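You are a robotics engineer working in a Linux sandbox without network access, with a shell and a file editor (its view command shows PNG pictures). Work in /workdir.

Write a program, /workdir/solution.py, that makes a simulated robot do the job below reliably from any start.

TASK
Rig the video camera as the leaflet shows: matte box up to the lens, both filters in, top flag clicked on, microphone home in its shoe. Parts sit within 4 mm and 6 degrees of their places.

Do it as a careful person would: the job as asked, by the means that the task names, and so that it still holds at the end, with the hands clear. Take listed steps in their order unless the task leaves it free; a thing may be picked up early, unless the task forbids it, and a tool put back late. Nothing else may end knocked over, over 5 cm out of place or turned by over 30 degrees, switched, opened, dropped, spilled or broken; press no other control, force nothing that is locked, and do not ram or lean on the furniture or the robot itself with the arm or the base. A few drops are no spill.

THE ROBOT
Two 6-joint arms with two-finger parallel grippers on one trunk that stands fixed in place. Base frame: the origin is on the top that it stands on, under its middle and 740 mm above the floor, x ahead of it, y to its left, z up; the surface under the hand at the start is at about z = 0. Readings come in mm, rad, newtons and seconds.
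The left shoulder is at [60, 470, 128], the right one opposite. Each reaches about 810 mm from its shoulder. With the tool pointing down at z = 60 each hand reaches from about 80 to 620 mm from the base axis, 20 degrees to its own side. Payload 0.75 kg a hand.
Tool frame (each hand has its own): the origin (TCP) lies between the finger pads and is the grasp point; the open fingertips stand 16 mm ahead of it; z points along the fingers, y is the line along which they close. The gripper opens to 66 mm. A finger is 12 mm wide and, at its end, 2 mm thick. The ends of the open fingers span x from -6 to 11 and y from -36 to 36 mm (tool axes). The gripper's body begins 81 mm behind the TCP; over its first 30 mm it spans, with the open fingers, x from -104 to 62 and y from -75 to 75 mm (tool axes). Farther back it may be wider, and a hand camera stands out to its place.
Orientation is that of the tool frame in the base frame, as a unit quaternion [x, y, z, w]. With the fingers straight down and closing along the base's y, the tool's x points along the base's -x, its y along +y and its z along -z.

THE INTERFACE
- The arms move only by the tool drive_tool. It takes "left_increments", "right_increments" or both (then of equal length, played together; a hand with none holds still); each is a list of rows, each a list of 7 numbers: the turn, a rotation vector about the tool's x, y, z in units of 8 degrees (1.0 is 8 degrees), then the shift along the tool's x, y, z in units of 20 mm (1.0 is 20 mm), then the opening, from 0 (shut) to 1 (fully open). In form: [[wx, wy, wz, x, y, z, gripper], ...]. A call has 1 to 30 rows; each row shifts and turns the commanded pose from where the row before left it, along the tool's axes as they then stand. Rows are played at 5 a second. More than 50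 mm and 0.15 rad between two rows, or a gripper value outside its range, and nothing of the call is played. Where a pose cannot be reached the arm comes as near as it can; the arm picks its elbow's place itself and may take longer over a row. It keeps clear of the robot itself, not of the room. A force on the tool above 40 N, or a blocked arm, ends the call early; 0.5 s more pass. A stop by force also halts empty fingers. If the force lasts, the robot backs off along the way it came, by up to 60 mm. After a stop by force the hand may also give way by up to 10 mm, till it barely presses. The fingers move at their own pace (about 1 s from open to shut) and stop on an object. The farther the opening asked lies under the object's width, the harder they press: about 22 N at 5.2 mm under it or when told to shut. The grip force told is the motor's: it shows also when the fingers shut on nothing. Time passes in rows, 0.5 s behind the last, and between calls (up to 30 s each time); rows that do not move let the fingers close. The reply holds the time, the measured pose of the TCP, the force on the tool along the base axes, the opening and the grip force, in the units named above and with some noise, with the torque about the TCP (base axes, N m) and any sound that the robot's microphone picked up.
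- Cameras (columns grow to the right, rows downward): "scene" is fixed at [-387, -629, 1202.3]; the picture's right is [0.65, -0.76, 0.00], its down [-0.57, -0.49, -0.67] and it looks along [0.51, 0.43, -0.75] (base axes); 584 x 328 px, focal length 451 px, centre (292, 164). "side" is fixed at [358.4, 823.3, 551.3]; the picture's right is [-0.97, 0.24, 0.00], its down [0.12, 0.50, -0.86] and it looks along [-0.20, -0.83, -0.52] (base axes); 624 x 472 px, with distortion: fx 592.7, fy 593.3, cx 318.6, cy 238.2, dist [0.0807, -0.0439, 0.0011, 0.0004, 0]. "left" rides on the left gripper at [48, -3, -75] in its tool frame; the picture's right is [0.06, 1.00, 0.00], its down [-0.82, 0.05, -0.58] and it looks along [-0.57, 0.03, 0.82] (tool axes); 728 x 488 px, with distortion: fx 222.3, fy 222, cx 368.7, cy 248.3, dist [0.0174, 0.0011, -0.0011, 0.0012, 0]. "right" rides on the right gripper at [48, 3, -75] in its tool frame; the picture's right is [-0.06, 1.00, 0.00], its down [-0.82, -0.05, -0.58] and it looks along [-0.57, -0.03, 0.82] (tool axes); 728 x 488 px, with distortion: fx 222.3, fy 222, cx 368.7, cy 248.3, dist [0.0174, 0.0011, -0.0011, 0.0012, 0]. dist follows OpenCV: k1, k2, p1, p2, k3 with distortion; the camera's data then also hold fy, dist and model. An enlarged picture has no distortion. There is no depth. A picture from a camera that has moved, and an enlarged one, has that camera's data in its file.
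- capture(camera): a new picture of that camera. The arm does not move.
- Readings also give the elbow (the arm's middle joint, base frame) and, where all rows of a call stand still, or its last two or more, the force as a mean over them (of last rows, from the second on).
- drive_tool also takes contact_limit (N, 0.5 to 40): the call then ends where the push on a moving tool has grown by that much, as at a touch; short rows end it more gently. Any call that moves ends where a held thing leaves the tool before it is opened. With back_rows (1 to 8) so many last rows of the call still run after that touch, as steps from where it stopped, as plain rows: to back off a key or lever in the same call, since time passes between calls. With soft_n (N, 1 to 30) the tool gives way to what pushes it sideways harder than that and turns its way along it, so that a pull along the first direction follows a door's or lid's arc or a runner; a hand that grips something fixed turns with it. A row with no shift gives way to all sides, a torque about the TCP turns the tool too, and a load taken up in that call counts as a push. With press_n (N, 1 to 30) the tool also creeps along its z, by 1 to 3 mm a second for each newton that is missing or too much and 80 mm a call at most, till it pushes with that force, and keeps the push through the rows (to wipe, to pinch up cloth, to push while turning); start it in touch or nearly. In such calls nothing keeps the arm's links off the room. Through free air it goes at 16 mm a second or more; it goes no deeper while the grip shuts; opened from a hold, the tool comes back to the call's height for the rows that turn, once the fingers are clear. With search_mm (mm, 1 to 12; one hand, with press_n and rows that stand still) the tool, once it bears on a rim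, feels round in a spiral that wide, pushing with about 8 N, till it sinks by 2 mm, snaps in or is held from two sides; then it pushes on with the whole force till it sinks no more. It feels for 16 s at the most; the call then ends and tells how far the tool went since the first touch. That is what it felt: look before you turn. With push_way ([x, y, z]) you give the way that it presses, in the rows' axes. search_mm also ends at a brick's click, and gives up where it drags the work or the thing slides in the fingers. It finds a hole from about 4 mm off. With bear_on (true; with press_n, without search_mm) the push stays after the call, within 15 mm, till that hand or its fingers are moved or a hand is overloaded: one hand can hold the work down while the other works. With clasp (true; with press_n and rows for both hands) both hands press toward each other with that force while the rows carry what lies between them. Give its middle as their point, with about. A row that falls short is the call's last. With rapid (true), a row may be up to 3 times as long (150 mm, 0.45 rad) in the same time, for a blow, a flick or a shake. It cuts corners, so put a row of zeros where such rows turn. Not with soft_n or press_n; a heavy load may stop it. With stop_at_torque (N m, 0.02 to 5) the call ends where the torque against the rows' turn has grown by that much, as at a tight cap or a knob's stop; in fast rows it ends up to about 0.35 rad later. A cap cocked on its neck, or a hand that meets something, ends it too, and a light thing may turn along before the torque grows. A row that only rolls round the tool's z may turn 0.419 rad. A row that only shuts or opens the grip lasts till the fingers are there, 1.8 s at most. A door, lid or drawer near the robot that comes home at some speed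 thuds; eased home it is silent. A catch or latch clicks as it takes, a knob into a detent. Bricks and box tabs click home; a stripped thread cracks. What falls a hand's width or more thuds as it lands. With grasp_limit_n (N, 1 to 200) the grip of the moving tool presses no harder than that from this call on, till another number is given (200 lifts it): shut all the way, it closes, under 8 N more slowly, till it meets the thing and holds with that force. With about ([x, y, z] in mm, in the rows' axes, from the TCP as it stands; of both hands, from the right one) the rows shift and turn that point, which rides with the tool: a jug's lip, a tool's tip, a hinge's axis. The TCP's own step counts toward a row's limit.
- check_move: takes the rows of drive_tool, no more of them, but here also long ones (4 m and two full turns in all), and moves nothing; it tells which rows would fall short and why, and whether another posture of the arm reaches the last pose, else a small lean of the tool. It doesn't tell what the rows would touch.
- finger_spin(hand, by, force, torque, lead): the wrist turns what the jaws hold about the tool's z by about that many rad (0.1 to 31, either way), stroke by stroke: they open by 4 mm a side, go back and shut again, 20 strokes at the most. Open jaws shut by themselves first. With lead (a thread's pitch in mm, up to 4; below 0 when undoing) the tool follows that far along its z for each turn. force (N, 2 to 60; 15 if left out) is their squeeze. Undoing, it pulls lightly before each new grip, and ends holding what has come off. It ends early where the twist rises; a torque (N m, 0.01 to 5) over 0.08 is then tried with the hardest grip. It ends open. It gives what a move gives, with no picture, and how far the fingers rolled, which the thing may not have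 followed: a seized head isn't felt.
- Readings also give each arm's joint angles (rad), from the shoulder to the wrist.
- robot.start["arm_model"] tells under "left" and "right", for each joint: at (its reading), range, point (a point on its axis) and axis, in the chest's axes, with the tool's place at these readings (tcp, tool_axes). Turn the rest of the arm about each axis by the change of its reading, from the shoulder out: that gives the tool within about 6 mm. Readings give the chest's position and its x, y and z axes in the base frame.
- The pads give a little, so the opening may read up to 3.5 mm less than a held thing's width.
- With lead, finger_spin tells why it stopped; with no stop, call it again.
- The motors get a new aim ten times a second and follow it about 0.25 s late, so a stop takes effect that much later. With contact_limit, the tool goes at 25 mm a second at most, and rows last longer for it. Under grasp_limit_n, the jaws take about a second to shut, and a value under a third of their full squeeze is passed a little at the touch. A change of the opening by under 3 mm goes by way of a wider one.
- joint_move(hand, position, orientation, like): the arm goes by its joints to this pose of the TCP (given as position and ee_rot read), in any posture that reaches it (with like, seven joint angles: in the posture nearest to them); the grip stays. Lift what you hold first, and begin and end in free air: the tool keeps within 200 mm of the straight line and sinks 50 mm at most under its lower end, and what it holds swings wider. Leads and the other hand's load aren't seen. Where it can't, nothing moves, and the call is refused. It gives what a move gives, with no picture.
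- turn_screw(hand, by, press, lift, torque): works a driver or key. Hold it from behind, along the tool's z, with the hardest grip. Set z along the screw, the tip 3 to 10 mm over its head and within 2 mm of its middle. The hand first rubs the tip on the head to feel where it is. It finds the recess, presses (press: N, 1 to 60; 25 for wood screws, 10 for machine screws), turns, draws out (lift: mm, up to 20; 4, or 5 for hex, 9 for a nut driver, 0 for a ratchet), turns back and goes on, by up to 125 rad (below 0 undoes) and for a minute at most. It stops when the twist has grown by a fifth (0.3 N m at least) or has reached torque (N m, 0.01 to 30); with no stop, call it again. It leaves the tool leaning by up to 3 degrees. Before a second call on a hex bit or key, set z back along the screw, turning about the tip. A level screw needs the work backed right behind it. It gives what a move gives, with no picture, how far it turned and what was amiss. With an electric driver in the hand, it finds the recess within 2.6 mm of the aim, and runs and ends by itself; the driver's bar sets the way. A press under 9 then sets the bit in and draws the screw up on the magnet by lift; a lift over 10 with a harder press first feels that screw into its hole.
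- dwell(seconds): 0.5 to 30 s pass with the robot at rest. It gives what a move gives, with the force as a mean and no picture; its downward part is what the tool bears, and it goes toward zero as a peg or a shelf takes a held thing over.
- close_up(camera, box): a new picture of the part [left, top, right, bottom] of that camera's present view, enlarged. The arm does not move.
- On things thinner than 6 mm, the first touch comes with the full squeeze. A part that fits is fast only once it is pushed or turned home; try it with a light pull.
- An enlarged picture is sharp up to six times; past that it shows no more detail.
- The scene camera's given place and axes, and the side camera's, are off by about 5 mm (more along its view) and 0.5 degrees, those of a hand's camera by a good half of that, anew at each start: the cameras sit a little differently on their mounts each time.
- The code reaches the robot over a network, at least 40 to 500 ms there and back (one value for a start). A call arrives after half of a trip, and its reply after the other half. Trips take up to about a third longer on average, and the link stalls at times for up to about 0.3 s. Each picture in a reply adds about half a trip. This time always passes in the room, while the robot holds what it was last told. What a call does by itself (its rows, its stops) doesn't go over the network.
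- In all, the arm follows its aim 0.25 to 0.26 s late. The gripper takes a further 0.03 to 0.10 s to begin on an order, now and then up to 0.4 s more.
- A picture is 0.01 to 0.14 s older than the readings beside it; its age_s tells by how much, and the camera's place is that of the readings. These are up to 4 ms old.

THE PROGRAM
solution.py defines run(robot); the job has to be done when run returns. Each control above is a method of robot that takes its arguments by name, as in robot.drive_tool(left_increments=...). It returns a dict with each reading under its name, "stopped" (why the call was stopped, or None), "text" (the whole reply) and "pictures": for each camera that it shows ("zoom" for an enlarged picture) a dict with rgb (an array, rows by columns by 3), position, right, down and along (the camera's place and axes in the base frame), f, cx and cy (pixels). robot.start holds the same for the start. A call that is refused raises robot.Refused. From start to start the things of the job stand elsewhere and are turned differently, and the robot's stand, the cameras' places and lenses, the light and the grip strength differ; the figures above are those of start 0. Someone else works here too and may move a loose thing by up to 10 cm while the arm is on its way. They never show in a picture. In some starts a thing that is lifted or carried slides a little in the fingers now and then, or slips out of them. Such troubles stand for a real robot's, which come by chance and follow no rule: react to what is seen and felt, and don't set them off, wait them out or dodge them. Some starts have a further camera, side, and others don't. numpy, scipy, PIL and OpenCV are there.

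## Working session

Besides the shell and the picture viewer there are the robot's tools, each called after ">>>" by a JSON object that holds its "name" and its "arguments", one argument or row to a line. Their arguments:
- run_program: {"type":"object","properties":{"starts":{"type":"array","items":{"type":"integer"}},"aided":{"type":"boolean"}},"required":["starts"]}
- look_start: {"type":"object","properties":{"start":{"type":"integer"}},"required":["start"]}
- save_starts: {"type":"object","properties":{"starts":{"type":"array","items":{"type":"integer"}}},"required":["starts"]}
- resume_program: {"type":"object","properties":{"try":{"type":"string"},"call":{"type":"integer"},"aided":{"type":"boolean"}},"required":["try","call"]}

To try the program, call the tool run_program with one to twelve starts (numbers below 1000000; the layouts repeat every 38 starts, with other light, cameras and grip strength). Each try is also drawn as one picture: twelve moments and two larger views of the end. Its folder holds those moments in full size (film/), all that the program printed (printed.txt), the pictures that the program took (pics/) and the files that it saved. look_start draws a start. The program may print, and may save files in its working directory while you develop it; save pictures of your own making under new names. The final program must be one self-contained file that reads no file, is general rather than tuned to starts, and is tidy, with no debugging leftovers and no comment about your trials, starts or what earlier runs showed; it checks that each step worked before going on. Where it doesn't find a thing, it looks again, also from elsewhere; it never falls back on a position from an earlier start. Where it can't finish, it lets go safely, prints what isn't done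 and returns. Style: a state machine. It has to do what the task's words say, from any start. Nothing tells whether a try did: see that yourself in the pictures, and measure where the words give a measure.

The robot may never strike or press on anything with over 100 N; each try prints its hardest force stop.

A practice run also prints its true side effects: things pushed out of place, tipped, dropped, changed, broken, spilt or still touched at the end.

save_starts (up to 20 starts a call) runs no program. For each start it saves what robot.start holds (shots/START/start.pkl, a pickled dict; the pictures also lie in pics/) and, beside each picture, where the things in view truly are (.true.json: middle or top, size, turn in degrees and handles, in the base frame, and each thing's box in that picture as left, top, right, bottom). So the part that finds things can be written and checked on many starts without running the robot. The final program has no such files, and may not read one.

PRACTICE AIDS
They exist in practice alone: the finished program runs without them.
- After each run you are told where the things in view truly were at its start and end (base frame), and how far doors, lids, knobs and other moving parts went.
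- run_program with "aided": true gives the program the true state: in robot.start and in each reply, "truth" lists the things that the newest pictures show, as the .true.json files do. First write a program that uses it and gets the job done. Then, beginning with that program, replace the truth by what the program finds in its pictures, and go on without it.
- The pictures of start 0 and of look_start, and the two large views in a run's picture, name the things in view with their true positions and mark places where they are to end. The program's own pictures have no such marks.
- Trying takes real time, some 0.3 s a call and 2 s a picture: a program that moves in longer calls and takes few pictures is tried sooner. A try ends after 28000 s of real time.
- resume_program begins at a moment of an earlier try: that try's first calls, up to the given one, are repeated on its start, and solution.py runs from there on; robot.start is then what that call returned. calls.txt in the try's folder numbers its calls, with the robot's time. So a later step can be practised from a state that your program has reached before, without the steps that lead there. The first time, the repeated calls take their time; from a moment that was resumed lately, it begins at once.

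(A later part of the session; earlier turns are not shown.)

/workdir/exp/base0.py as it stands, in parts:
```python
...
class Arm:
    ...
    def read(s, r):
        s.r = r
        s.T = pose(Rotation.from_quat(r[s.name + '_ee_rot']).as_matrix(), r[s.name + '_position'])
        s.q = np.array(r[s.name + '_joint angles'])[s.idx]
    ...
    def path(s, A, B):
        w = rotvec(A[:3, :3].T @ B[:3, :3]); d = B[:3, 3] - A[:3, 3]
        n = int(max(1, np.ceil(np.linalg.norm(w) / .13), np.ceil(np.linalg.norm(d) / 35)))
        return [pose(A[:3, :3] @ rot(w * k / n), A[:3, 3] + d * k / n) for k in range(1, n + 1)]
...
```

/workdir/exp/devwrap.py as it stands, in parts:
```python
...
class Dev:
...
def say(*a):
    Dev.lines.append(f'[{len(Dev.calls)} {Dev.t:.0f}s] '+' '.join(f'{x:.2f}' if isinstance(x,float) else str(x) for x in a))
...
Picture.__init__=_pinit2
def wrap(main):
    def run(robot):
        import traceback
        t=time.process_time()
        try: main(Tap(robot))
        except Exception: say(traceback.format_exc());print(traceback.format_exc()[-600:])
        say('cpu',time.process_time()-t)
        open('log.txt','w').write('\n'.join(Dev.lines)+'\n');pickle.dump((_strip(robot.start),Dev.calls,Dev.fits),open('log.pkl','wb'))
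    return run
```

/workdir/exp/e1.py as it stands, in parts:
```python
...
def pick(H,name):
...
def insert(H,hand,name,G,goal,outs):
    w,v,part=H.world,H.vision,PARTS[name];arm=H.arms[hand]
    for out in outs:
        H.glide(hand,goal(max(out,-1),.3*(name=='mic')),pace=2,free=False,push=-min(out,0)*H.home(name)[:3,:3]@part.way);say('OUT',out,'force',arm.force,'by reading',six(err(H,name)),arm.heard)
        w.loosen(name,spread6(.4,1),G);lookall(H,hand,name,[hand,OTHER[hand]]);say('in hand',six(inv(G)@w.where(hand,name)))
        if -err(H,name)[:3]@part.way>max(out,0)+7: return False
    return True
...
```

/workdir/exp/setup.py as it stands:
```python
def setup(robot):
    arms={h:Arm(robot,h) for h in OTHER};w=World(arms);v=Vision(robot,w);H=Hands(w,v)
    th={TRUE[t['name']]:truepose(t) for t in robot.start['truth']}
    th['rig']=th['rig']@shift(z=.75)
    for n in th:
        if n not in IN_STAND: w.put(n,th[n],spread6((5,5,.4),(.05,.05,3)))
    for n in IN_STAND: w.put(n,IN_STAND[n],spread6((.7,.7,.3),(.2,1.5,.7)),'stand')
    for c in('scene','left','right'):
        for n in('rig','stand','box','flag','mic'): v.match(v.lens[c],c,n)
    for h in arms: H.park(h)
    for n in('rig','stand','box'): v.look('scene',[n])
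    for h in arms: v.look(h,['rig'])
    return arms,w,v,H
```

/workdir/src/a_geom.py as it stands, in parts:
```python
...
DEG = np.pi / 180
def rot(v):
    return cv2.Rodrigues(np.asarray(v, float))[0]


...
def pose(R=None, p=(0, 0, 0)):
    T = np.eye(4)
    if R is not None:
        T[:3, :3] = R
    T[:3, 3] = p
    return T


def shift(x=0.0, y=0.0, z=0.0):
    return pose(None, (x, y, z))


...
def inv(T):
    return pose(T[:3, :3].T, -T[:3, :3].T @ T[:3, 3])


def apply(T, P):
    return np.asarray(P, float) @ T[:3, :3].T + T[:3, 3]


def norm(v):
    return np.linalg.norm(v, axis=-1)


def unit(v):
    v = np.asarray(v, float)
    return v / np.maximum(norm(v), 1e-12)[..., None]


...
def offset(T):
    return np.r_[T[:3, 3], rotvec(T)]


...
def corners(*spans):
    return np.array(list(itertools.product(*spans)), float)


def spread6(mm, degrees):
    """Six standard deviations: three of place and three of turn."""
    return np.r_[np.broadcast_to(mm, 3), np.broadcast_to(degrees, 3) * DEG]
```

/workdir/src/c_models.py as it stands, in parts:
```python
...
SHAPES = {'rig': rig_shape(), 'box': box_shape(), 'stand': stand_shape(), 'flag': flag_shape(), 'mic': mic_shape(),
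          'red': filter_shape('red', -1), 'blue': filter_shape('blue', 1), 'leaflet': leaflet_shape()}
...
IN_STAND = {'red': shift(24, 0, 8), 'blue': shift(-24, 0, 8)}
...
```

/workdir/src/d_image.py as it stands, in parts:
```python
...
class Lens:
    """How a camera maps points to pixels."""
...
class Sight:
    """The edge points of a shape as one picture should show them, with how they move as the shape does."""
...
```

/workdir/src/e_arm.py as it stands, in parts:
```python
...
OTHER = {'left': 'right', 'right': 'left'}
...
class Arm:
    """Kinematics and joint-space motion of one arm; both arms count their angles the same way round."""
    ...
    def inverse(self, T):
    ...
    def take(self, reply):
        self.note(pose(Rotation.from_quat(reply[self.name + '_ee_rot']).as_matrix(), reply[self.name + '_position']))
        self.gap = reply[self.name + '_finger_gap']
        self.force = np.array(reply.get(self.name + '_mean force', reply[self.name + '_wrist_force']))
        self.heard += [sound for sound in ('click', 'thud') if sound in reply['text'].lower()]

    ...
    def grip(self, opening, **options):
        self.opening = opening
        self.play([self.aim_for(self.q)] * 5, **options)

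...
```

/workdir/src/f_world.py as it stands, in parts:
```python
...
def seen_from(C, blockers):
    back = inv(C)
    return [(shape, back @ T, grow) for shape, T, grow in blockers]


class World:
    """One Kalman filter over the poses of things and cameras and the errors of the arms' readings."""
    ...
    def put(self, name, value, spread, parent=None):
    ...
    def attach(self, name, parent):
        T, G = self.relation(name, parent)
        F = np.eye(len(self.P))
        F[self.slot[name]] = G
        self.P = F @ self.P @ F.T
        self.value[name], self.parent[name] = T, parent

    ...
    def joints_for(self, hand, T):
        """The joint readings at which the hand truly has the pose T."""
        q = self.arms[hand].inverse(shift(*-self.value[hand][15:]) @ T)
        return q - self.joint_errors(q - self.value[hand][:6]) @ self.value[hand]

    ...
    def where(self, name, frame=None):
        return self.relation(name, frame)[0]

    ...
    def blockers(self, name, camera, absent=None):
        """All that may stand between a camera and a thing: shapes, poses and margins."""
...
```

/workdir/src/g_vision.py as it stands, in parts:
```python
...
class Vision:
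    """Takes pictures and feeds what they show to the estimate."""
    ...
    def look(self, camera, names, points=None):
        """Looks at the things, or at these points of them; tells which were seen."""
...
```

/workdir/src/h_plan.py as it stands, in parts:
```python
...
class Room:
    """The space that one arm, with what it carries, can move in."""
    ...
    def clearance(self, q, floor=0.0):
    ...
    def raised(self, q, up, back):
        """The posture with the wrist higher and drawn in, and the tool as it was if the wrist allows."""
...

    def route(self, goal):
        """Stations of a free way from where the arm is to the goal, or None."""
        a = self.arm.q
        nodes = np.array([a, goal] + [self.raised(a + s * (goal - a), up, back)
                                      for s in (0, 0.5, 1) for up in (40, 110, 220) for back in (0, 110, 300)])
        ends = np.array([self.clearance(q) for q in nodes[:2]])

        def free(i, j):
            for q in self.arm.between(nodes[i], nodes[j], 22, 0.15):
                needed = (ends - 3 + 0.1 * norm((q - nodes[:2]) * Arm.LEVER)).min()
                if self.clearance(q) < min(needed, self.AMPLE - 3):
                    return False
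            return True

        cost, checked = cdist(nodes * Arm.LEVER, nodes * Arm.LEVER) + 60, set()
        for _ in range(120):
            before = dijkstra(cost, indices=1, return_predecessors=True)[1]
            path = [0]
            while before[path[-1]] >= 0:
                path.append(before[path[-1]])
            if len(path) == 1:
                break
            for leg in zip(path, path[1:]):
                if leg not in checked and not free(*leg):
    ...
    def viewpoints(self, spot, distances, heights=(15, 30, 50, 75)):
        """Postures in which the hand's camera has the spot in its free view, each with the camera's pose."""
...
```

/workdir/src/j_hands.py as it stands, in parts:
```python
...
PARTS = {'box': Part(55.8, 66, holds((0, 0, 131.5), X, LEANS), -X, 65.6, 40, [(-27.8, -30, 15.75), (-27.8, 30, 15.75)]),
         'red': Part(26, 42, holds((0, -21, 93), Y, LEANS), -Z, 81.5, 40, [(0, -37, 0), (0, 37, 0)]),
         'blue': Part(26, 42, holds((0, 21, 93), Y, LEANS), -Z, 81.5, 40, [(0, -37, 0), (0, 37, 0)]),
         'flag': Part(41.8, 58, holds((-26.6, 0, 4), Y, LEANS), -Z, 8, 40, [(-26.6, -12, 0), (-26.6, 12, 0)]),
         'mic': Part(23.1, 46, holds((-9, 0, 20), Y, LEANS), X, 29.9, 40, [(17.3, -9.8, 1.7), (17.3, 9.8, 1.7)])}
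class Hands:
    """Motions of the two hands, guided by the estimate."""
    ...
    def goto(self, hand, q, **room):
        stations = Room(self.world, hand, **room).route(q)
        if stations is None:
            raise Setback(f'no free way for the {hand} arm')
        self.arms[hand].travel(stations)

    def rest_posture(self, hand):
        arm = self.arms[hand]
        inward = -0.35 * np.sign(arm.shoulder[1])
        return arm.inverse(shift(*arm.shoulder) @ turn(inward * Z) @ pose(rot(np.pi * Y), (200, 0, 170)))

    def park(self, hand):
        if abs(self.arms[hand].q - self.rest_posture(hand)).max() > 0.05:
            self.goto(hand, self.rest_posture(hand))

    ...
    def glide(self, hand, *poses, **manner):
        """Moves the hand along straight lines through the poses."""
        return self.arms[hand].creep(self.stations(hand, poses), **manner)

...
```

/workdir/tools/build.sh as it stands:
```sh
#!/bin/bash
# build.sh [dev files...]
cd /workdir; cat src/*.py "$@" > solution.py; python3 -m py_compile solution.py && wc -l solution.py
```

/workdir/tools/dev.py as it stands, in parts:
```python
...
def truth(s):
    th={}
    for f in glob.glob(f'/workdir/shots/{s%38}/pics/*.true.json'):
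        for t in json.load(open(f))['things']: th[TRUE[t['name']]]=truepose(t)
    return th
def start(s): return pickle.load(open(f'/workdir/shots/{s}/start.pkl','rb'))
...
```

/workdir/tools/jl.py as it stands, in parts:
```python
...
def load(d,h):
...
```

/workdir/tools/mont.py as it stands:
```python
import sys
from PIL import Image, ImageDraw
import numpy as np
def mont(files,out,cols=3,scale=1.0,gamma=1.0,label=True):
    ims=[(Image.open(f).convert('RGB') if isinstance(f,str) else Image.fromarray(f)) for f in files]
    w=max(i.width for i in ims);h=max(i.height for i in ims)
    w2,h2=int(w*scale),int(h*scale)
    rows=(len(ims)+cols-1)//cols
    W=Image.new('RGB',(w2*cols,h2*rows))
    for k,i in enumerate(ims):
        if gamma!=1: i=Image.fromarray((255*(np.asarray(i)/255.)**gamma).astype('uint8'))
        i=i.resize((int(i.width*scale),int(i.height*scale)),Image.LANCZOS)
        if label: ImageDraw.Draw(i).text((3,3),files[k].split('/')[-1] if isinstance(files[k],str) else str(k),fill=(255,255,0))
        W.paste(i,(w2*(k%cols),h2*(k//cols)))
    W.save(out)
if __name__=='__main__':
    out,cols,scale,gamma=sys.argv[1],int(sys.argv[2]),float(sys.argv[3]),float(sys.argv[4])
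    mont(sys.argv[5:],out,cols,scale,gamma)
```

```bash
cd /workdir; sed -n '14,29p' exp/e1.py > exp/pick.py; cat > exp/e4.py <<'EOF'
def tour(H,hand,name,spot,n,dist,heights,r,rs):
    w,v=H.world,H.vision;room=Room(w,hand);V=list(room.viewpoints(spot,dist,heights));rs.shuffle(V)
    V=[(q,unit(C[:3,3]-spot)) for q,C in V[:300] if room.clearance(q)>24 and len(Sight(Lens(400,(1400,1000),(700,500)),SHAPES[name],inv(C)@w.where(name),seen_from(C,w.blockers(name,None,hand))))>50]
    if not V: return
    D=np.array([d for q,d in V]);pick=[0]
    while len(pick)<min(n,len(V)): pick.append(cdist(D,D[pick]).min(1).argmax())
    while pick:
        k=min(pick,key=lambda k:norm((V[k][0]-H.arms[hand].q)*Arm.LEVER));pick.remove(k)
        try: H.goto(hand,V[k][0])
        except Setback: continue
        v.look(hand,[name],spot+corners(*[(-r,r)]*3) if r else None)
def main(robot):
    arms,w,v,H=setup(robot);rs=np.random.default_rng(1)
    for h,p,r in(('right',(100,0,40),45),('left',(100,0,40),45),('left',(-62,0,172),22),('right',(-62,0,172),22)):
        tour(H,h,'rig',apply(w.where('rig'),p),5,(140,190),(10,25,45,70),r,rs);H.park(h)
    for name in('box','red','flag','mic'):
        hand,G=pick(H,name);back=w.where(hand);o=OTHER[hand]
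        for yaw in(-1.4,1.4):
            H.park(o)
            q=w.joints_for(hand,pose(rot(np.pi*Y),(260,-200 if name=='box' else 60 if hand=='left' else -60,345)));q[5]=yaw
            H.goto(hand,q);v.look(hand,[name])
            tour(H,o,name,apply(w.where(name),SHAPES[name].middle),7,(150,200),(-35,-15,0,15,35),0,rs)
        H.park(o);H.goto(hand,w.joints_for(hand,back))
        if name=='red': back=shift(-130,0,-8)@back;H.glide(hand,shift(z=8)@back,pace=10)
        H.glide(hand,shift(z=-39)@back);arms[hand].grip(PARTS[name].opening);w.attach(name,None);H.glide(hand,shift(z=30)@back,pace=8)
run=wrap(main)
EOF
tail -3 exp/pick.py; tools/build.sh exp/devwrap.py exp/setup.py exp/pick.py exp/e4.py
```

```text
    w.attach(name,hand);w.loosen(name,spread6(1.5,3),G);v.look(hand,[name]);say('in hand',six(inv(G)@w.where(hand,name)))
    H.glide(hand,shift(z=part.lift)@w.where(hand),free=False);w.loosen(name,spread6(1.5,3),G);v.look(hand,[name]);say('lifted',six(inv(G)@w.where(hand,name)),arm.gap,arm.force)
    return hand,G
1298 solution.py
```

>>> {"name": "run_program", "arguments": {
  "starts": [6,14],
  "aided": true
}}

```text
start 6: the program ran to its end; ended at 275 s after 102 calls; force stops 0; side effects: none; picture: runs/012_start6/film.png
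truly, at the start (base frame, mm): matte box middle [170.0, -171.0, 75.0], turned -141.0 degrees; red filter middle [356.0, 344.0, 61.0], turned -121.0 degrees; blue filter middle [381.0, 386.0, 61.0], turned -121.0 degrees; orange microphone middle [177.0, 172.0, 22.0], turned -49.0 degrees; top flag middle [297.0, -382.0, 8.0], turned -170.0 degrees; video camera middle [318.0, 70.0, 88.0], turned -90.0 degrees; filter stand middle [368.0, 365.0, 15.0], turned -121.0 degrees; leaflet middle [555.0, 16.0, 133.0], turned -104.0 degrees
truly, at the end (base frame, mm): matte box middle [169.0, -170.0, 75.0], turned -140.0 degrees; red filter middle [356.0, 344.0, 61.0], turned -121.0 degrees; blue filter middle [381.0, 386.0, 61.0], turned -121.0 degrees; orange microphone middle [177.0, 172.0, 22.0], turned -49.0 degrees; top flag middle [297.0, -382.0, 8.0], turned -170.0 degrees; filter stand middle [368.0, 365.0, 15.0], turned -121.0 degrees; video camera middle [318.0, 70.0, 88.0], turned -90.0 degrees; leaflet middle [555.0, 16.0, 133.0], turned -104.0 degrees
Traceback (most recent call last):
  File "solution.py", line 1239, in run
    try: main(Tap(robot))
         ~~~~^^^^^^^^^^^^
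  File "solution.py", line 1289, in main
    hand,G=pick(H,name);back=w.where(hand);o=OTHER[hand]
           ~~~~^^^^^^^^
  File "solution.py", line 1259, in pick
    hand,G,lee,clear=H.choose_grip(name);arm=H.arms[hand];say('grip',name,hand,G[:3,2],G[:3,0],lee,clear)
                     ~~~~~~~~~~~~~^^^^^^
  File "solution.py", line 1155, in choose_grip
    raise Setback(f'the {TITLES[name]} is out of reach')
<run_path>.Setback: the red filter is out of reach

start 14: the program ran to its end; ended at 55 s after 30 calls; force stops 0; side effects: none; picture: runs/012_start14/film.png
truly, at the start (base frame, mm): matte box middle [297.0, -215.0, 75.0], turned 114.0 degrees; red filter middle [359.0, 203.0, 61.0], turned -87.0 degrees; blue filter middle [357.0, 251.0, 61.0], turned -87.0 degrees; orange microphone middle [132.0, 203.0, 22.0], turned 27.0 degrees; top flag middle [86.0, -157.0, 8.0], turned -76.0 degrees; video camera middle [268.0, 20.0, 88.0], turned -90.0 degrees; filter stand middle [358.0, 227.0, 15.0], turned -87.0 degrees; leaflet middle [509.0, -142.0, 133.0], turned -82.0 degrees
truly, at the end (base frame, mm): matte box middle [297.0, -215.0, 75.0], turned 114.0 degrees; red filter middle [359.0, 203.0, 61.0], turned -87.0 degrees; blue filter middle [357.0, 251.0, 61.0], turned -87.0 degrees; orange microphone middle [132.0, 203.0, 22.0], turned 27.0 degrees; top flag middle [86.0, -157.0, 8.0], turned -76.0 degrees; video camera middle [268.0, 20.0, 88.0], turned -90.0 degrees; leaflet middle [509.0, -142.0, 133.0], turned -82.0 degrees; filter stand middle [358.0, 227.0, 15.0], turned -87.0 degrees
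ost recent call last):
  File "solution.py", line 1239, in run
    try: main(Tap(robot))
         ~~~~^^^^^^^^^^^^
  File "solution.py", line 1287, in main
    tour(H,h,'rig',apply(w.where('rig'),p),5,(140,190),(10,25,45,70),r,rs);H.park(h)
                                                                           ~~~~~~^^^
  File "solution.py", line 1110, in park
    self.goto(hand, self.rest_posture(hand))
    ~~~~~~~~~^^^^^^^^^^^^^^^^^^^^^^^^^^^^^^^
  File "solution.py", line 1100, in goto
    raise Setback(f'no free way for the {hand} arm')
<run_path>.Setback: no free way for the left arm
```

```bash
cd /workdir; python3 - <<'EOF'
s=open('exp/devwrap.py').read()
s=s.replace("def wrap(main):","""_winit=World.__init__
def _winit2(self,arms): _winit(self,arms);Dev.world=self
World.__init__=_winit2
Dev.snaps={}
def snap():
    w=Dev.world;Dev.snaps[len(Dev.calls)]=pickle.dumps(({k:v for k,v in w.__dict__.items() if k!='arms'},{h:{k:v for k,v in a.__dict__.items() if k!='robot'} for h,a in w.arms.items()}))
def wrap(main):""")
s=s.replace("        say('cpu'","        snap();pickle.dump(Dev.snaps,open('snaps.pkl','wb'))\n        say('cpu'")
open('exp/devwrap.py','w').write(s)
s=open('tools/dev.py').read()
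s+='''
def load_world(d,call=None):
    S=pickle.load(open(glob.glob('/workdir/runs/'+d)[0]+'/snaps.pkl','rb'));W,A=pickle.loads(S[max(k for k in S if call is None or k<=call)])
    w=World.__new__(World);w.__dict__=W;w.arms={}
    for h in A: w.arms[h]=Arm.__new__(Arm);w.arms[h].__dict__=A[h]
    return w
def true_world(s):
    from types import SimpleNamespace as NS
    r=NS(start=start(s));w=World({h:Arm(r,h) for h in OTHER});v=Vision(r,w)
    for n,T in truth(s).items():
        if n in IN_STAND: w.put(n,IN_STAND[n],spread6(1,1),'stand')
        else: w.put(n,T,spread6(1,1))
    return w,v
'''
open('tools/dev.py','w').write(s)
EOF
cat > /tmp/p.py <<'EOF'
import sys;sys.path.insert(0,'/workdir/tools')
from dev import *
S,calls,fits=pickle.load(open('runs/012_start14/log.pkl','rb'))
w,v=true_world(14);H=Hands(w,v)
r=[c[2] for c in calls if c[0]=='drive_tool'][-1]
for a in w.arms.values(): a.take(r);print(a.q,a.reading[:3,3],a.reading[:3,2])
room=Room(w,'left');q=w.arms['left'].q;print(room.clearance(q),room.clearance(H.rest_posture('left')),room.route(H.rest_posture('left')))
print([round(room.clearance(room.raised(q,u,b))) for u in(40,110,220) for b in(0,110,300)])
EOF
python3 /tmp/p.py; tail -32 runs/012_start14/log.txt | head -16
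```

```text
[-1.6   0.59  1.35  0.9   1.13 -1.6 ] [184.8 -70.3 102.5] [ 0.7  -0.22 -0.68]
[ 0.36 -0.49  1.8  -0.01  1.83  0.  ] [ 249.2 -400.9  297.5] [ 0.   -0.01 -1.  ]
20.72194820042673 28.0 [[-1.6   0.5   1.12  0.81  1.33 -1.35]
 [-0.35 -0.49  1.8   0.    1.83 -0.  ]]
[26, 13, 28, 28, 28, 28, 28, 28, 28]
[0 0s]   fit right rig q0.33 n195 s14 (80.5 101.7 -96.5 | 10.4 -11.6 -3.8) 
[0 0s]   fit right box q0.80 n445 s2 (-24.2 -1.1 -16.4 | 2.0 3.6 -2.4) 
[5 7s]   fit scene rig q0.82 n600 s1 (1.7 -1.4 2.6 | -0.1 0.0 -0.1) 
[6 7s]   fit scene stand q0.95 n108 s1 (1.7 -0.9 2.0 | -0.0 -0.0 -0.3) 
[7 7s]   fit scene box q0.81 n600 s6 (-1.2 2.8 3.5 | -0.0 0.2 0.8) 
[8 7s]   fit left rig q0.71 n430 s2 (1.6 -2.5 0.3 | 0.7 -0.1 -0.2) 
[9 7s]   fit right rig q0.87 n320 s1 (-1.6 0.8 -1.5 | -0.1 0.1 -0.2) 
[11 14s]   fit right rig q0.77 n600 s1 (0.3 0.7 0.4 | -0.4 0.3 -0.1) 
[13 19s]   fit right rig q0.78 n455 s1 (-0.8 -1.5 0.4 | -0.2 0.1 -0.1) 
[15 22s]   fit right rig q0.80 n600 s2 (-0.2 -1.1 0.8 | -0.1 0.3 0.2) 
[17 25s]   fit right rig q0.76 n600 s2 (-0.8 -1.5 1.3 | -0.2 0.2 -0.0) 
[19 31s]   fit right rig q0.51 n204 s1 (-0.2 -0.3 -0.6 | 0.3 -0.0 -0.1) 
[22 42s]   fit left rig q0.60 n199 s2 (-2.5 1.5 -0.5 | -0.0 0.1 -0.2) 
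[24 44s]   fit left rig q0.68 n238 s0 (-0.6 0.1 -0.0 | 0.2 0.1 0.1) 
[26 49s]   fit left rig q0.77 n576 s1 (-0.9 -1.0 -0.2 | 0.3 0.0 0.3) 
[28 51s]   fit left rig q0.76 n531 s2 (-0.8 0.6 -1.1 | -0.3 -0.0 0.2) 
```

```bash
cd /workdir; python3 - <<'EOF'
s=open('src/h_plan.py').read()
s=s.replace('''    def route(self, goal):
        """Stations of a free way from where the arm is to the goal, or None."""
        a = self.arm.q
        nodes = np.array([a, goal] + [self.raised(a + s * (goal - a), up, back)
                                      for s in (0, 0.5, 1) for up in (40, 110, 220) for back in (0, 110, 300)])
        ends = np.array([self.clearance(q) for q in nodes[:2]])
''','''    def route(self, goal, thorough=True):
        """Stations of a free way from where the arm is to the goal, or None."""
        a = self.arm.q
        nodes = np.array([a, goal] + [self.raised(a + s * (goal - a), up, back)
                                      for s in (0, 0.5, 1) for up in (40, 110, 220) for back in (0, 110, 300)])
        stations = self.link(nodes, self.AMPLE - 3)
        if stations is None and thorough:
            more = np.repeat(nodes[:2], 20, 0) + np.random.default_rng(0).normal(0, 0.25, (40, 6))
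            more = [q for q in np.clip(more, self.arm.low, self.arm.high) if self.clearance(q) > 14]
            stations = self.link(np.array([*nodes, *more]), 12)
        return stations

    def link(self, nodes, berth):
        """The shortest way from the first node to the second, by any of the others, that keeps that berth."""
        ends = np.array([self.clearance(q) for q in nodes[:2]])
''').replace("min(needed, self.AMPLE - 3)","min(needed, berth)").replace("for _ in range(120):","for _ in range(4 * len(nodes)):")
open('src/h_plan.py','w').write(s)
s=open('exp/e4.py').read()
s=s.replace("    for name in('box','red','flag','mic'):","    H.home=lambda name,out=0:shift(z=50)@w.where(name)\n    for name in('box','red','flag','mic')[SKIP:]:").replace("(-62,0,172),22)):","(-62,0,172),22))[4*SKIP:]:").replace("rs=np.random","SKIP=int(w.where('rig')[0,3]>300);rs=np.random")
open('exp/e4.py','w').write(s)
EOF
tools/build.sh exp/devwrap.py exp/setup.py exp/pick.py exp/e4.py
```

```text
1315 solution.py
```

>>> {"name": "run_program", "arguments": {
  "starts": [6,14],
  "aided": true
}}

```text
start 6: the program ran to its end; ended at 226 s after 88 calls; force stops 0; side effects: top flag is still touched; picture: runs/013_start6/film.png
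truly, at the start (base frame, mm): matte box middle [170.0, -171.0, 75.0], turned -141.0 degrees; red filter middle [356.0, 344.0, 61.0], turned -121.0 degrees; blue filter middle [381.0, 386.0, 61.0], turned -121.0 degrees; orange microphone middle [177.0, 172.0, 22.0], turned -49.0 degrees; top flag middle [297.0, -382.0, 8.0], turned -170.0 degrees; video camera middle [318.0, 70.0, 88.0], turned -90.0 degrees; filter stand middle [368.0, 365.0, 15.0], turned -121.0 degrees; leaflet middle [555.0, 16.0, 133.0], turned -104.0 degrees
truly, at the end (base frame, mm): matte box middle [170.0, -171.0, 75.0], turned -141.0 degrees; red filter middle [226.0, 350.0, 53.0], turned -121.0 degrees; blue filter middle [381.0, 386.0, 61.0], turned -121.0 degrees; orange microphone middle [177.0, 172.0, 22.0], turned -49.0 degrees; top flag middle [297.0, -103.0, 313.0], turned -47.0 degrees; filter stand middle [368.0, 365.0, 15.0], turned -121.0 degrees; video camera middle [318.0, 70.0, 88.0], turned -90.0 degrees; leaflet middle [555.0, 16.0, 133.0], turned -104.0 degrees
^^
  File "solution.py", line 640, in travel
    stopped = self.play(aims + aims[-1:])
  File "solution.py", line 592, in play
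    reply = self.robot.drive_tool(**{self.name + '_increments': rows[first:first + 30]}, **options)
  File "solution.py", line 1213, in f
    r=getattr(s.r,n)(**k);Dev.calls.append((n,k,_strip(r)));Dev.t=r.get('t',Dev.t)
           ~~~~~~~~~~~~^^
Refused: row 1 steps farther than a row can; nothing moved

start 14: the program ran to its end; ended at 621 s after 265 calls; force stops 0; side effects: microphone is still touched; picture: runs/013_start14/film.png
truly, at the start (base frame, mm): matte box middle [297.0, -215.0, 75.0], turned 114.0 degrees; red filter middle [359.0, 203.0, 61.0], turned -87.0 degrees; blue filter middle [357.0, 251.0, 61.0], turned -87.0 degrees; orange microphone middle [132.0, 203.0, 22.0], turned 27.0 degrees; top flag middle [86.0, -157.0, 8.0], turned -76.0 degrees; video camera middle [268.0, 20.0, 88.0], turned -90.0 degrees; filter stand middle [358.0, 227.0, 15.0], turned -87.0 degrees; leaflet middle [509.0, -142.0, 133.0], turned -82.0 degrees
truly, at the end (base frame, mm): matte box middle [296.0, -216.0, 75.0], turned 114.0 degrees; red filter middle [231.0, 202.0, 53.0], turned -87.0 degrees; blue filter middle [357.0, 251.0, 61.0], turned -87.0 degrees; orange microphone middle [254.0, 61.0, 321.0], turned -110.0 degrees; top flag middle [80.0, -147.0, 8.0], turned -79.0 degrees; video camera middle [268.0, 20.0, 88.0], turned -90.0 degrees; filter stand middle [358.0, 227.0, 15.0], turned -87.0 degrees; leaflet middle [509.0, -142.0, 133.0], turned -82.0 degrees
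^^
  File "solution.py", line 640, in travel
    stopped = self.play(aims + aims[-1:])
  File "solution.py", line 592, in play
    reply = self.robot.drive_tool(**{self.name + '_increments': rows[first:first + 30]}, **options)
  File "solution.py", line 1213, in f
    r=getattr(s.r,n)(**k);Dev.calls.append((n,k,_strip(r)));Dev.t=r.get('t',Dev.t)
           ~~~~~~~~~~~~^^
Refused: row 1 steps farther than a row can; nothing moved
```

```bash
cd /workdir; for d in 013_start6 013_start14; do grep REPLY runs/$d/log.txt | cut -c1-300; grep -B8 Traceback runs/$d/log.txt | cut -c1-200; done; cat > /tmp/p.py <<'EOF'
import sys;sys.path.insert(0,'/workdir/tools')
from dev import *
for d in('013_start6','013_start14'):
    w=load_world(d)
    for h,a in w.arms.items(): print(h,a.q,a.inverse(a.aim),offset(inv(a.reading)@a.aim))
    S,calls,fits=pickle.load(open(f'runs/{d}/log.pkl','rb'))
    c=[c for c in calls if c[0]=='drive_tool'][-1];print(c[2]['text']);print(a.low,a.high)
EOF
python3 /tmp/p.py; grep flag runs/013_start14/log.txt | cut -c1-120
```

```text
[71 182s] REPLY None ['right hand out of reach, approached as far as the arm can: row 19 (row 19: joint 5 at its end (1 is at the shoulder); short by 11.0 mm and 0.052 rad)']
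[71 182s] REPLY None ['right hand out of reach, approached as far as the arm can: row 19 (row 19: joint 5 at its end (1 is at the shoulder); short by 11.0 mm and 0.052 rad)']
[72 182s]   fit right flag q0.83 n325 s0 (-0.0 0.0 -0.0 | -0.1 -0.1 -0.0) 
[74 189s]   fit left flag q0.88 n333 s5 (-0.4 2.7 -3.9 | 0.3 1.7 0.8) 
[76 191s]   fit left flag q0.88 n309 s1 (-0.6 0.8 -1.9 | -0.1 0.1 -0.2) 
[78 194s]   fit left flag q0.72 n337 s1 (-0.3 0.7 -1.2 | 0.0 0.1 0.1) 
[81 210s]   fit left flag q0.88 n267 s3 (0.7 -1.8 -0.5 | -0.1 0.6 0.0) 
[83 214s]   fit left flag q0.89 n268 s3 (1.2 0.1 0.3 | 0.0 0.5 0.1) 
[85 217s]   fit left flag q0.91 n178 s1 (-0.5 0.3 -0.6 | -0.1 -0.1 0.0) 
[87 226s] Traceback (most recent call last):
[174 407s] REPLY None ['right hand out of reach, approached as far as the arm can: row 19 (row 19: joint 5 at its end (1 is at the shoulder); short by 8.0 mm and 0.017 rad)']
[246 581s] REPLY None ['left hand out of reach, approached as far as the arm can: row 19 (row 19: joint 5 at its end (1 is at the shoulder); short by 3.0 mm and 0.14 rad)']
[247 581s]   fit left mic q0.79 n188 s0 (0.1 0.0 0.0 | -0.0 0.1 -0.1) 
[249 587s]   fit right mic q0.79 n256 s3 (-1.9 -0.1 0.3 | 0.3 0.1 -0.3) 
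[251 590s]   fit right mic q0.78 n234 s3 (0.3 0.1 1.4 | 0.7 0.3 0.1) 
[253 594s]   fit right mic q0.84 n261 s3 (-0.6 -1.2 0.7 | 0.2 -0.1 0.5) 
[255 597s]   fit right mic q0.72 n269 s1 (0.7 -0.3 1.0 | -0.2 0.3 0.3) 
[257 599s]   fit right mic q0.75 n260 s2 (-0.1 -1.3 -0.2 | -0.1 -0.3 0.1) 
[260 609s]   fit right mic q0.77 n240 s4 (0.7 -0.2 2.1 | -0.5 0.2 -0.5) 
[262 612s]   fit right mic q0.80 n256 s1 (-0.1 1.4 -0.0 | 0.1 -0.2 -0.2) 
[264 620s] Traceback (most recent call last):
left [-0.35 -0.5   1.81 -0.    1.83  0.  ] [-0.35 -0.5   1.79 -0.    1.83  0.  ] [-0.13  0.08 -4.77 -0.   -0.01 -0.  ]
right [ 1.09  0.56  0.41 -0.09  2.21 -1.27] [ 1.15  0.62  0.2  -0.11  2.33  1.4 ] [-20.83  17.11 -20.1    0.    -0.03   2.62]
t: 225.8
left_position: [247.9, 401.9, 297.5]
left_ee_rot: [0.174, 0.985, -0.001, 0.003]
left_wrist_force: [2.0, -2.4, -0.4]
left_wrist_torque: [0.03, -0.11, 0.15]
left_finger_gap: 41.8
left_grip_force: 0.0
left_joint angles: [0.347, -0.497, 0.0, 1.808, 0.0, 1.826, -0.005]
left_elbow: [-25.0, 500.9, 420.0]
right_position: [282.2, -78.3, 322.6]
right_ee_rot: [0.913, -0.407, 0.037, 0.018]
right_wrist_force: [0.1, -2.5, -1.3]
right_wrist_torque: [0.03, 0.03, -0.02]
right_finger_gap: 41.4
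right_grip_force: 30.8
right_joint angles: [1.089, 0.56, 0.0, 0.403, -0.096, 2.208, -1.271]
right_elbow: [156.9, -284.2, 351.0]
left joints allow a turn about the tool's z of: [2.967, -2.967]
chest position: [0.0, 0.2, 128.1]
chest axes: [[1.0, 0.0, 0.0], [0.0, 1.0, 0.0], [0.0, 0.0, 1.0]]
[-2.95 -1.72  0.5  -2.95  0.2  -2.95] [2.95 1.12 3.01 2.95 2.1  2.95]
left [-1.14  0.56  0.37  0.05  2.19  0.86] [-1.36 -0.11  2.23  0.05  0.99 -1.77] [  66.21 -179.07  247.47    0.01   -0.02   -2.34]
right [ 0.39 -0.54  1.86 -0.    1.82  0.07] [ 0.34 -0.5   1.8   0.    1.83 -0.  ] [-12.65  -8.95 -12.48  -0.    -0.02  -0.02]
t: 619.9
left_position: [255.0, 60.2, 332.2]
left_ee_rot: [0.833, 0.552, 0.017, 0.015]
left_wrist_force: [0.8, -1.1, 0.2]
left_wrist_torque: [0.05, 0.01, 0.05]
left_finger_gap: 21.4
left_grip_force: 23.2
left_joint angles: [1.143, 0.56, 0.0, 0.363, -0.047, 2.194, -0.857]
left_elbow: [147.1, 279.1, 350.8]
right_position: [233.7, -397.9, 288.9]
right_ee_rot: [-0.162, 0.987, -0.001, -0.003]
right_wrist_force: [-1.7, 0.9, -6.3]
right_wrist_torque: [-0.05, -0.13, -0.13]
right_finger_gap: 58.4
right_grip_force: 0.0
right_joint angles: [0.394, -0.534, 0.0, 1.862, 0.0, 1.822, 0.07]
right_elbow: [-34.2, -509.0, 417.1]
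right joints allow a turn about the tool's z of: [2.967, -2.967]
chest position: [-0.1, 0.1, 128.0]
chest axes: [[1.0, 0.0, 0.0], [0.0, 1.0, 0.0], [0.0, 0.0, 1.0]]
[-2.95 -1.72  0.5  -2.95  0.2  -2.95] [2.95 1.12 3.01 2.95 2.1  2.95]
[0 0s]   fit scene flag q0.88 n57 s0 (-0.8 -1.3 -1.4 | -0.0 -0.0 -0.2) 
[160 376s] grip flag right [-0.07  0.   -1.  ] [ 1.    0.   -0.07] 0.60 7.91
[163 385s]   fit right flag q0.90 n321 s2 (-0.7 0.5 0.3 | -0.3 -0.6 -0.3) 
[165 389s]   fit right flag q0.88 n325 s1 (0.7 -0.5 -0.1 | -0.1 -0.5 -0.0) 
[167 392s]   fit right flag q0.86 n325 s0 (0.4 -0.2 -0.1 | -0.1 -0.2 0.0) 
[171 398s]   fit right flag q0.87 n311 s0 (0.9 0.7 0.1 | 0.2 -0.5 -0.3) 
[173 402s]   fit right flag q0.89 n311 s0 (-0.0 0.0 0.0 | 0.0 0.0 0.0) 
[175 407s]   fit right flag q0.88 n312 s0 (-0.1 -0.0 -0.1 | -0.0 -0.0 -0.0) 
[177 414s]   fit left flag q0.86 n311 s3 (0.8 1.1 1.1 | 0.0 0.8 0.2) 
[179 416s]   fit left flag q0.81 n334 s0 (0.3 0.4 0.4 | -0.1 0.1 -0.0) 
[181 418s]   fit left flag q0.87 n314 s1 (0.9 0.3 0.2 | -0.1 0.4 0.4) 
[183 424s]   fit left flag q0.80 n301 s2 (1.6 0.5 0.8 | 0.0 0.3 -0.1) 
[185 426s]   fit left flag q0.81 n211 s1 (0.6 0.4 0.5 | 0.2 0.4 0.1) 
[188 438s]   fit left flag q0.87 n290 s3 (0.8 0.3 -1.6 | -0.2 0.7 0.3) 
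[192 452s]   fit right flag q0.83 n313 s0 (-0.2 0.1 -0.1 | -0.1 -0.2 0.0) 
[194 458s]   fit left flag q0.89 n303 s3 (-1.2 -1.0 0.6 | -0.3 0.8 0.1) 
[196 461s]   fit left flag q0.86 n317 s2 (-0.5 0.2 1.0 | -0.0 0.4 -0.1) 
[198 465s]   fit left flag q0.72 n234 s1 (0.6 0.2 0.4 | 0.1 0.3 -0.0) 
[200 471s]   fit left flag q0.88 n241 s1 (-0.4 0.0 0.5 | -0.5 0.2 -0.2) 
[202 474s]   fit left flag q0.88 n343 s2 (1.2 0.7 0.2 | -0.2 0.3 -0.1) 
[204 479s]   fit left flag q0.88 n306 s1 (-0.7 -0.3 0.5 | -0.2 0.2 0.1) 
[206 482s]   fit left flag q0.80 n393 s4 (1.2 -0.9 0.0 | -0.3 0.0 0.1) 
```

```bash
cd /workdir; cat > tools/views.py <<'EOF'
import sys;sys.path.insert(0,'/workdir/tools')
from dev import *
S,calls,fits=pickle.load(open(glob.glob('runs/'+sys.argv[1])[0]+'/log.pkl','rb'))
for n in sys.argv[2:]:
    o=[]
    for f in fits:
        if f['name']==n and f['eye']!='scene eye' and f['call']:
            e=inv(f['T'])[:3,3]-SHAPES[n].middle;o.append(f"{f['call']}:{np.arctan2(e[1],e[0])/DEG:.0f}/{np.arcsin(unit(e)[2])/DEG:.0f}")
    print(n,' '.join(o))
EOF
python3 tools/views.py 013_start14 box red flag mic rig
```

```text
box 58:90/78 60:87/75 62:86/73 64:87/73 66:87/73 68:87/73 70:-138/15 72:-151/1 74:-151/-13 76:-166/1 78:-123/-13 80:-94/1 82:-78/-13 86:87/73 88:23/16 90:23/3 92:-6/-13 94:-7/-1 96:52/17 98:67/-12 100:82/18
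red 109:-154/74 111:-155/72 113:-154/69 117:-153/69 119:-152/69 121:-152/69 123:-81/-0 125:-65/-14 127:-109/-16 129:-154/-16 131:-153/13 133:-140/-2 135:176/15 138:-152/69 140:51/14 142:36/-15 144:50/-33 146:65/-15 148:95/-33 150:95/1 153:7/-14
flag 163:-5/80 165:-5/77 167:-9/73 171:-5/73 173:-5/73 175:-5/73 177:110/-13 179:111/-33 181:124/-14 183:96/-14 185:94/-2 188:169/-11 192:-6/73 194:-106/-13 196:-122/-32 198:-77/-1 200:-17/-18 202:-16/12 204:-31/-37 206:-45/-3
mic 215:-176/71 217:-177/64 219:-178/59 223:-178/58 225:-178/58 228:-178/58 230:-126/-2 232:-111/-36 234:-98/-17 236:-64/-35 238:-65/-1 241:-170/-2 243:-158/-39 247:-177/57 249:19/1 251:19/-34 253:47/-16 255:62/-34 257:63/-1 260:-26/-37 262:-26/-3
rig 8:-171/36 9:-8/33 11:-1/40 13:-71/13 15:-45/25 17:-39/8 19:-6/74 22:-22/74 24:20/73 26:-52/30 28:-59/9 30:-70/10 34:168/26 36:140/71 38:122/31 41:-45/55 43:-122/30 46:-1/78 48:61/41 50:165/65 53:-103/59 55:-45/40
```

```bash
cd /workdir; python3 tools/ov.py 013_start14 2 1 74r 92r 129r 153r 196r 204r
```

```text
(no output)
```

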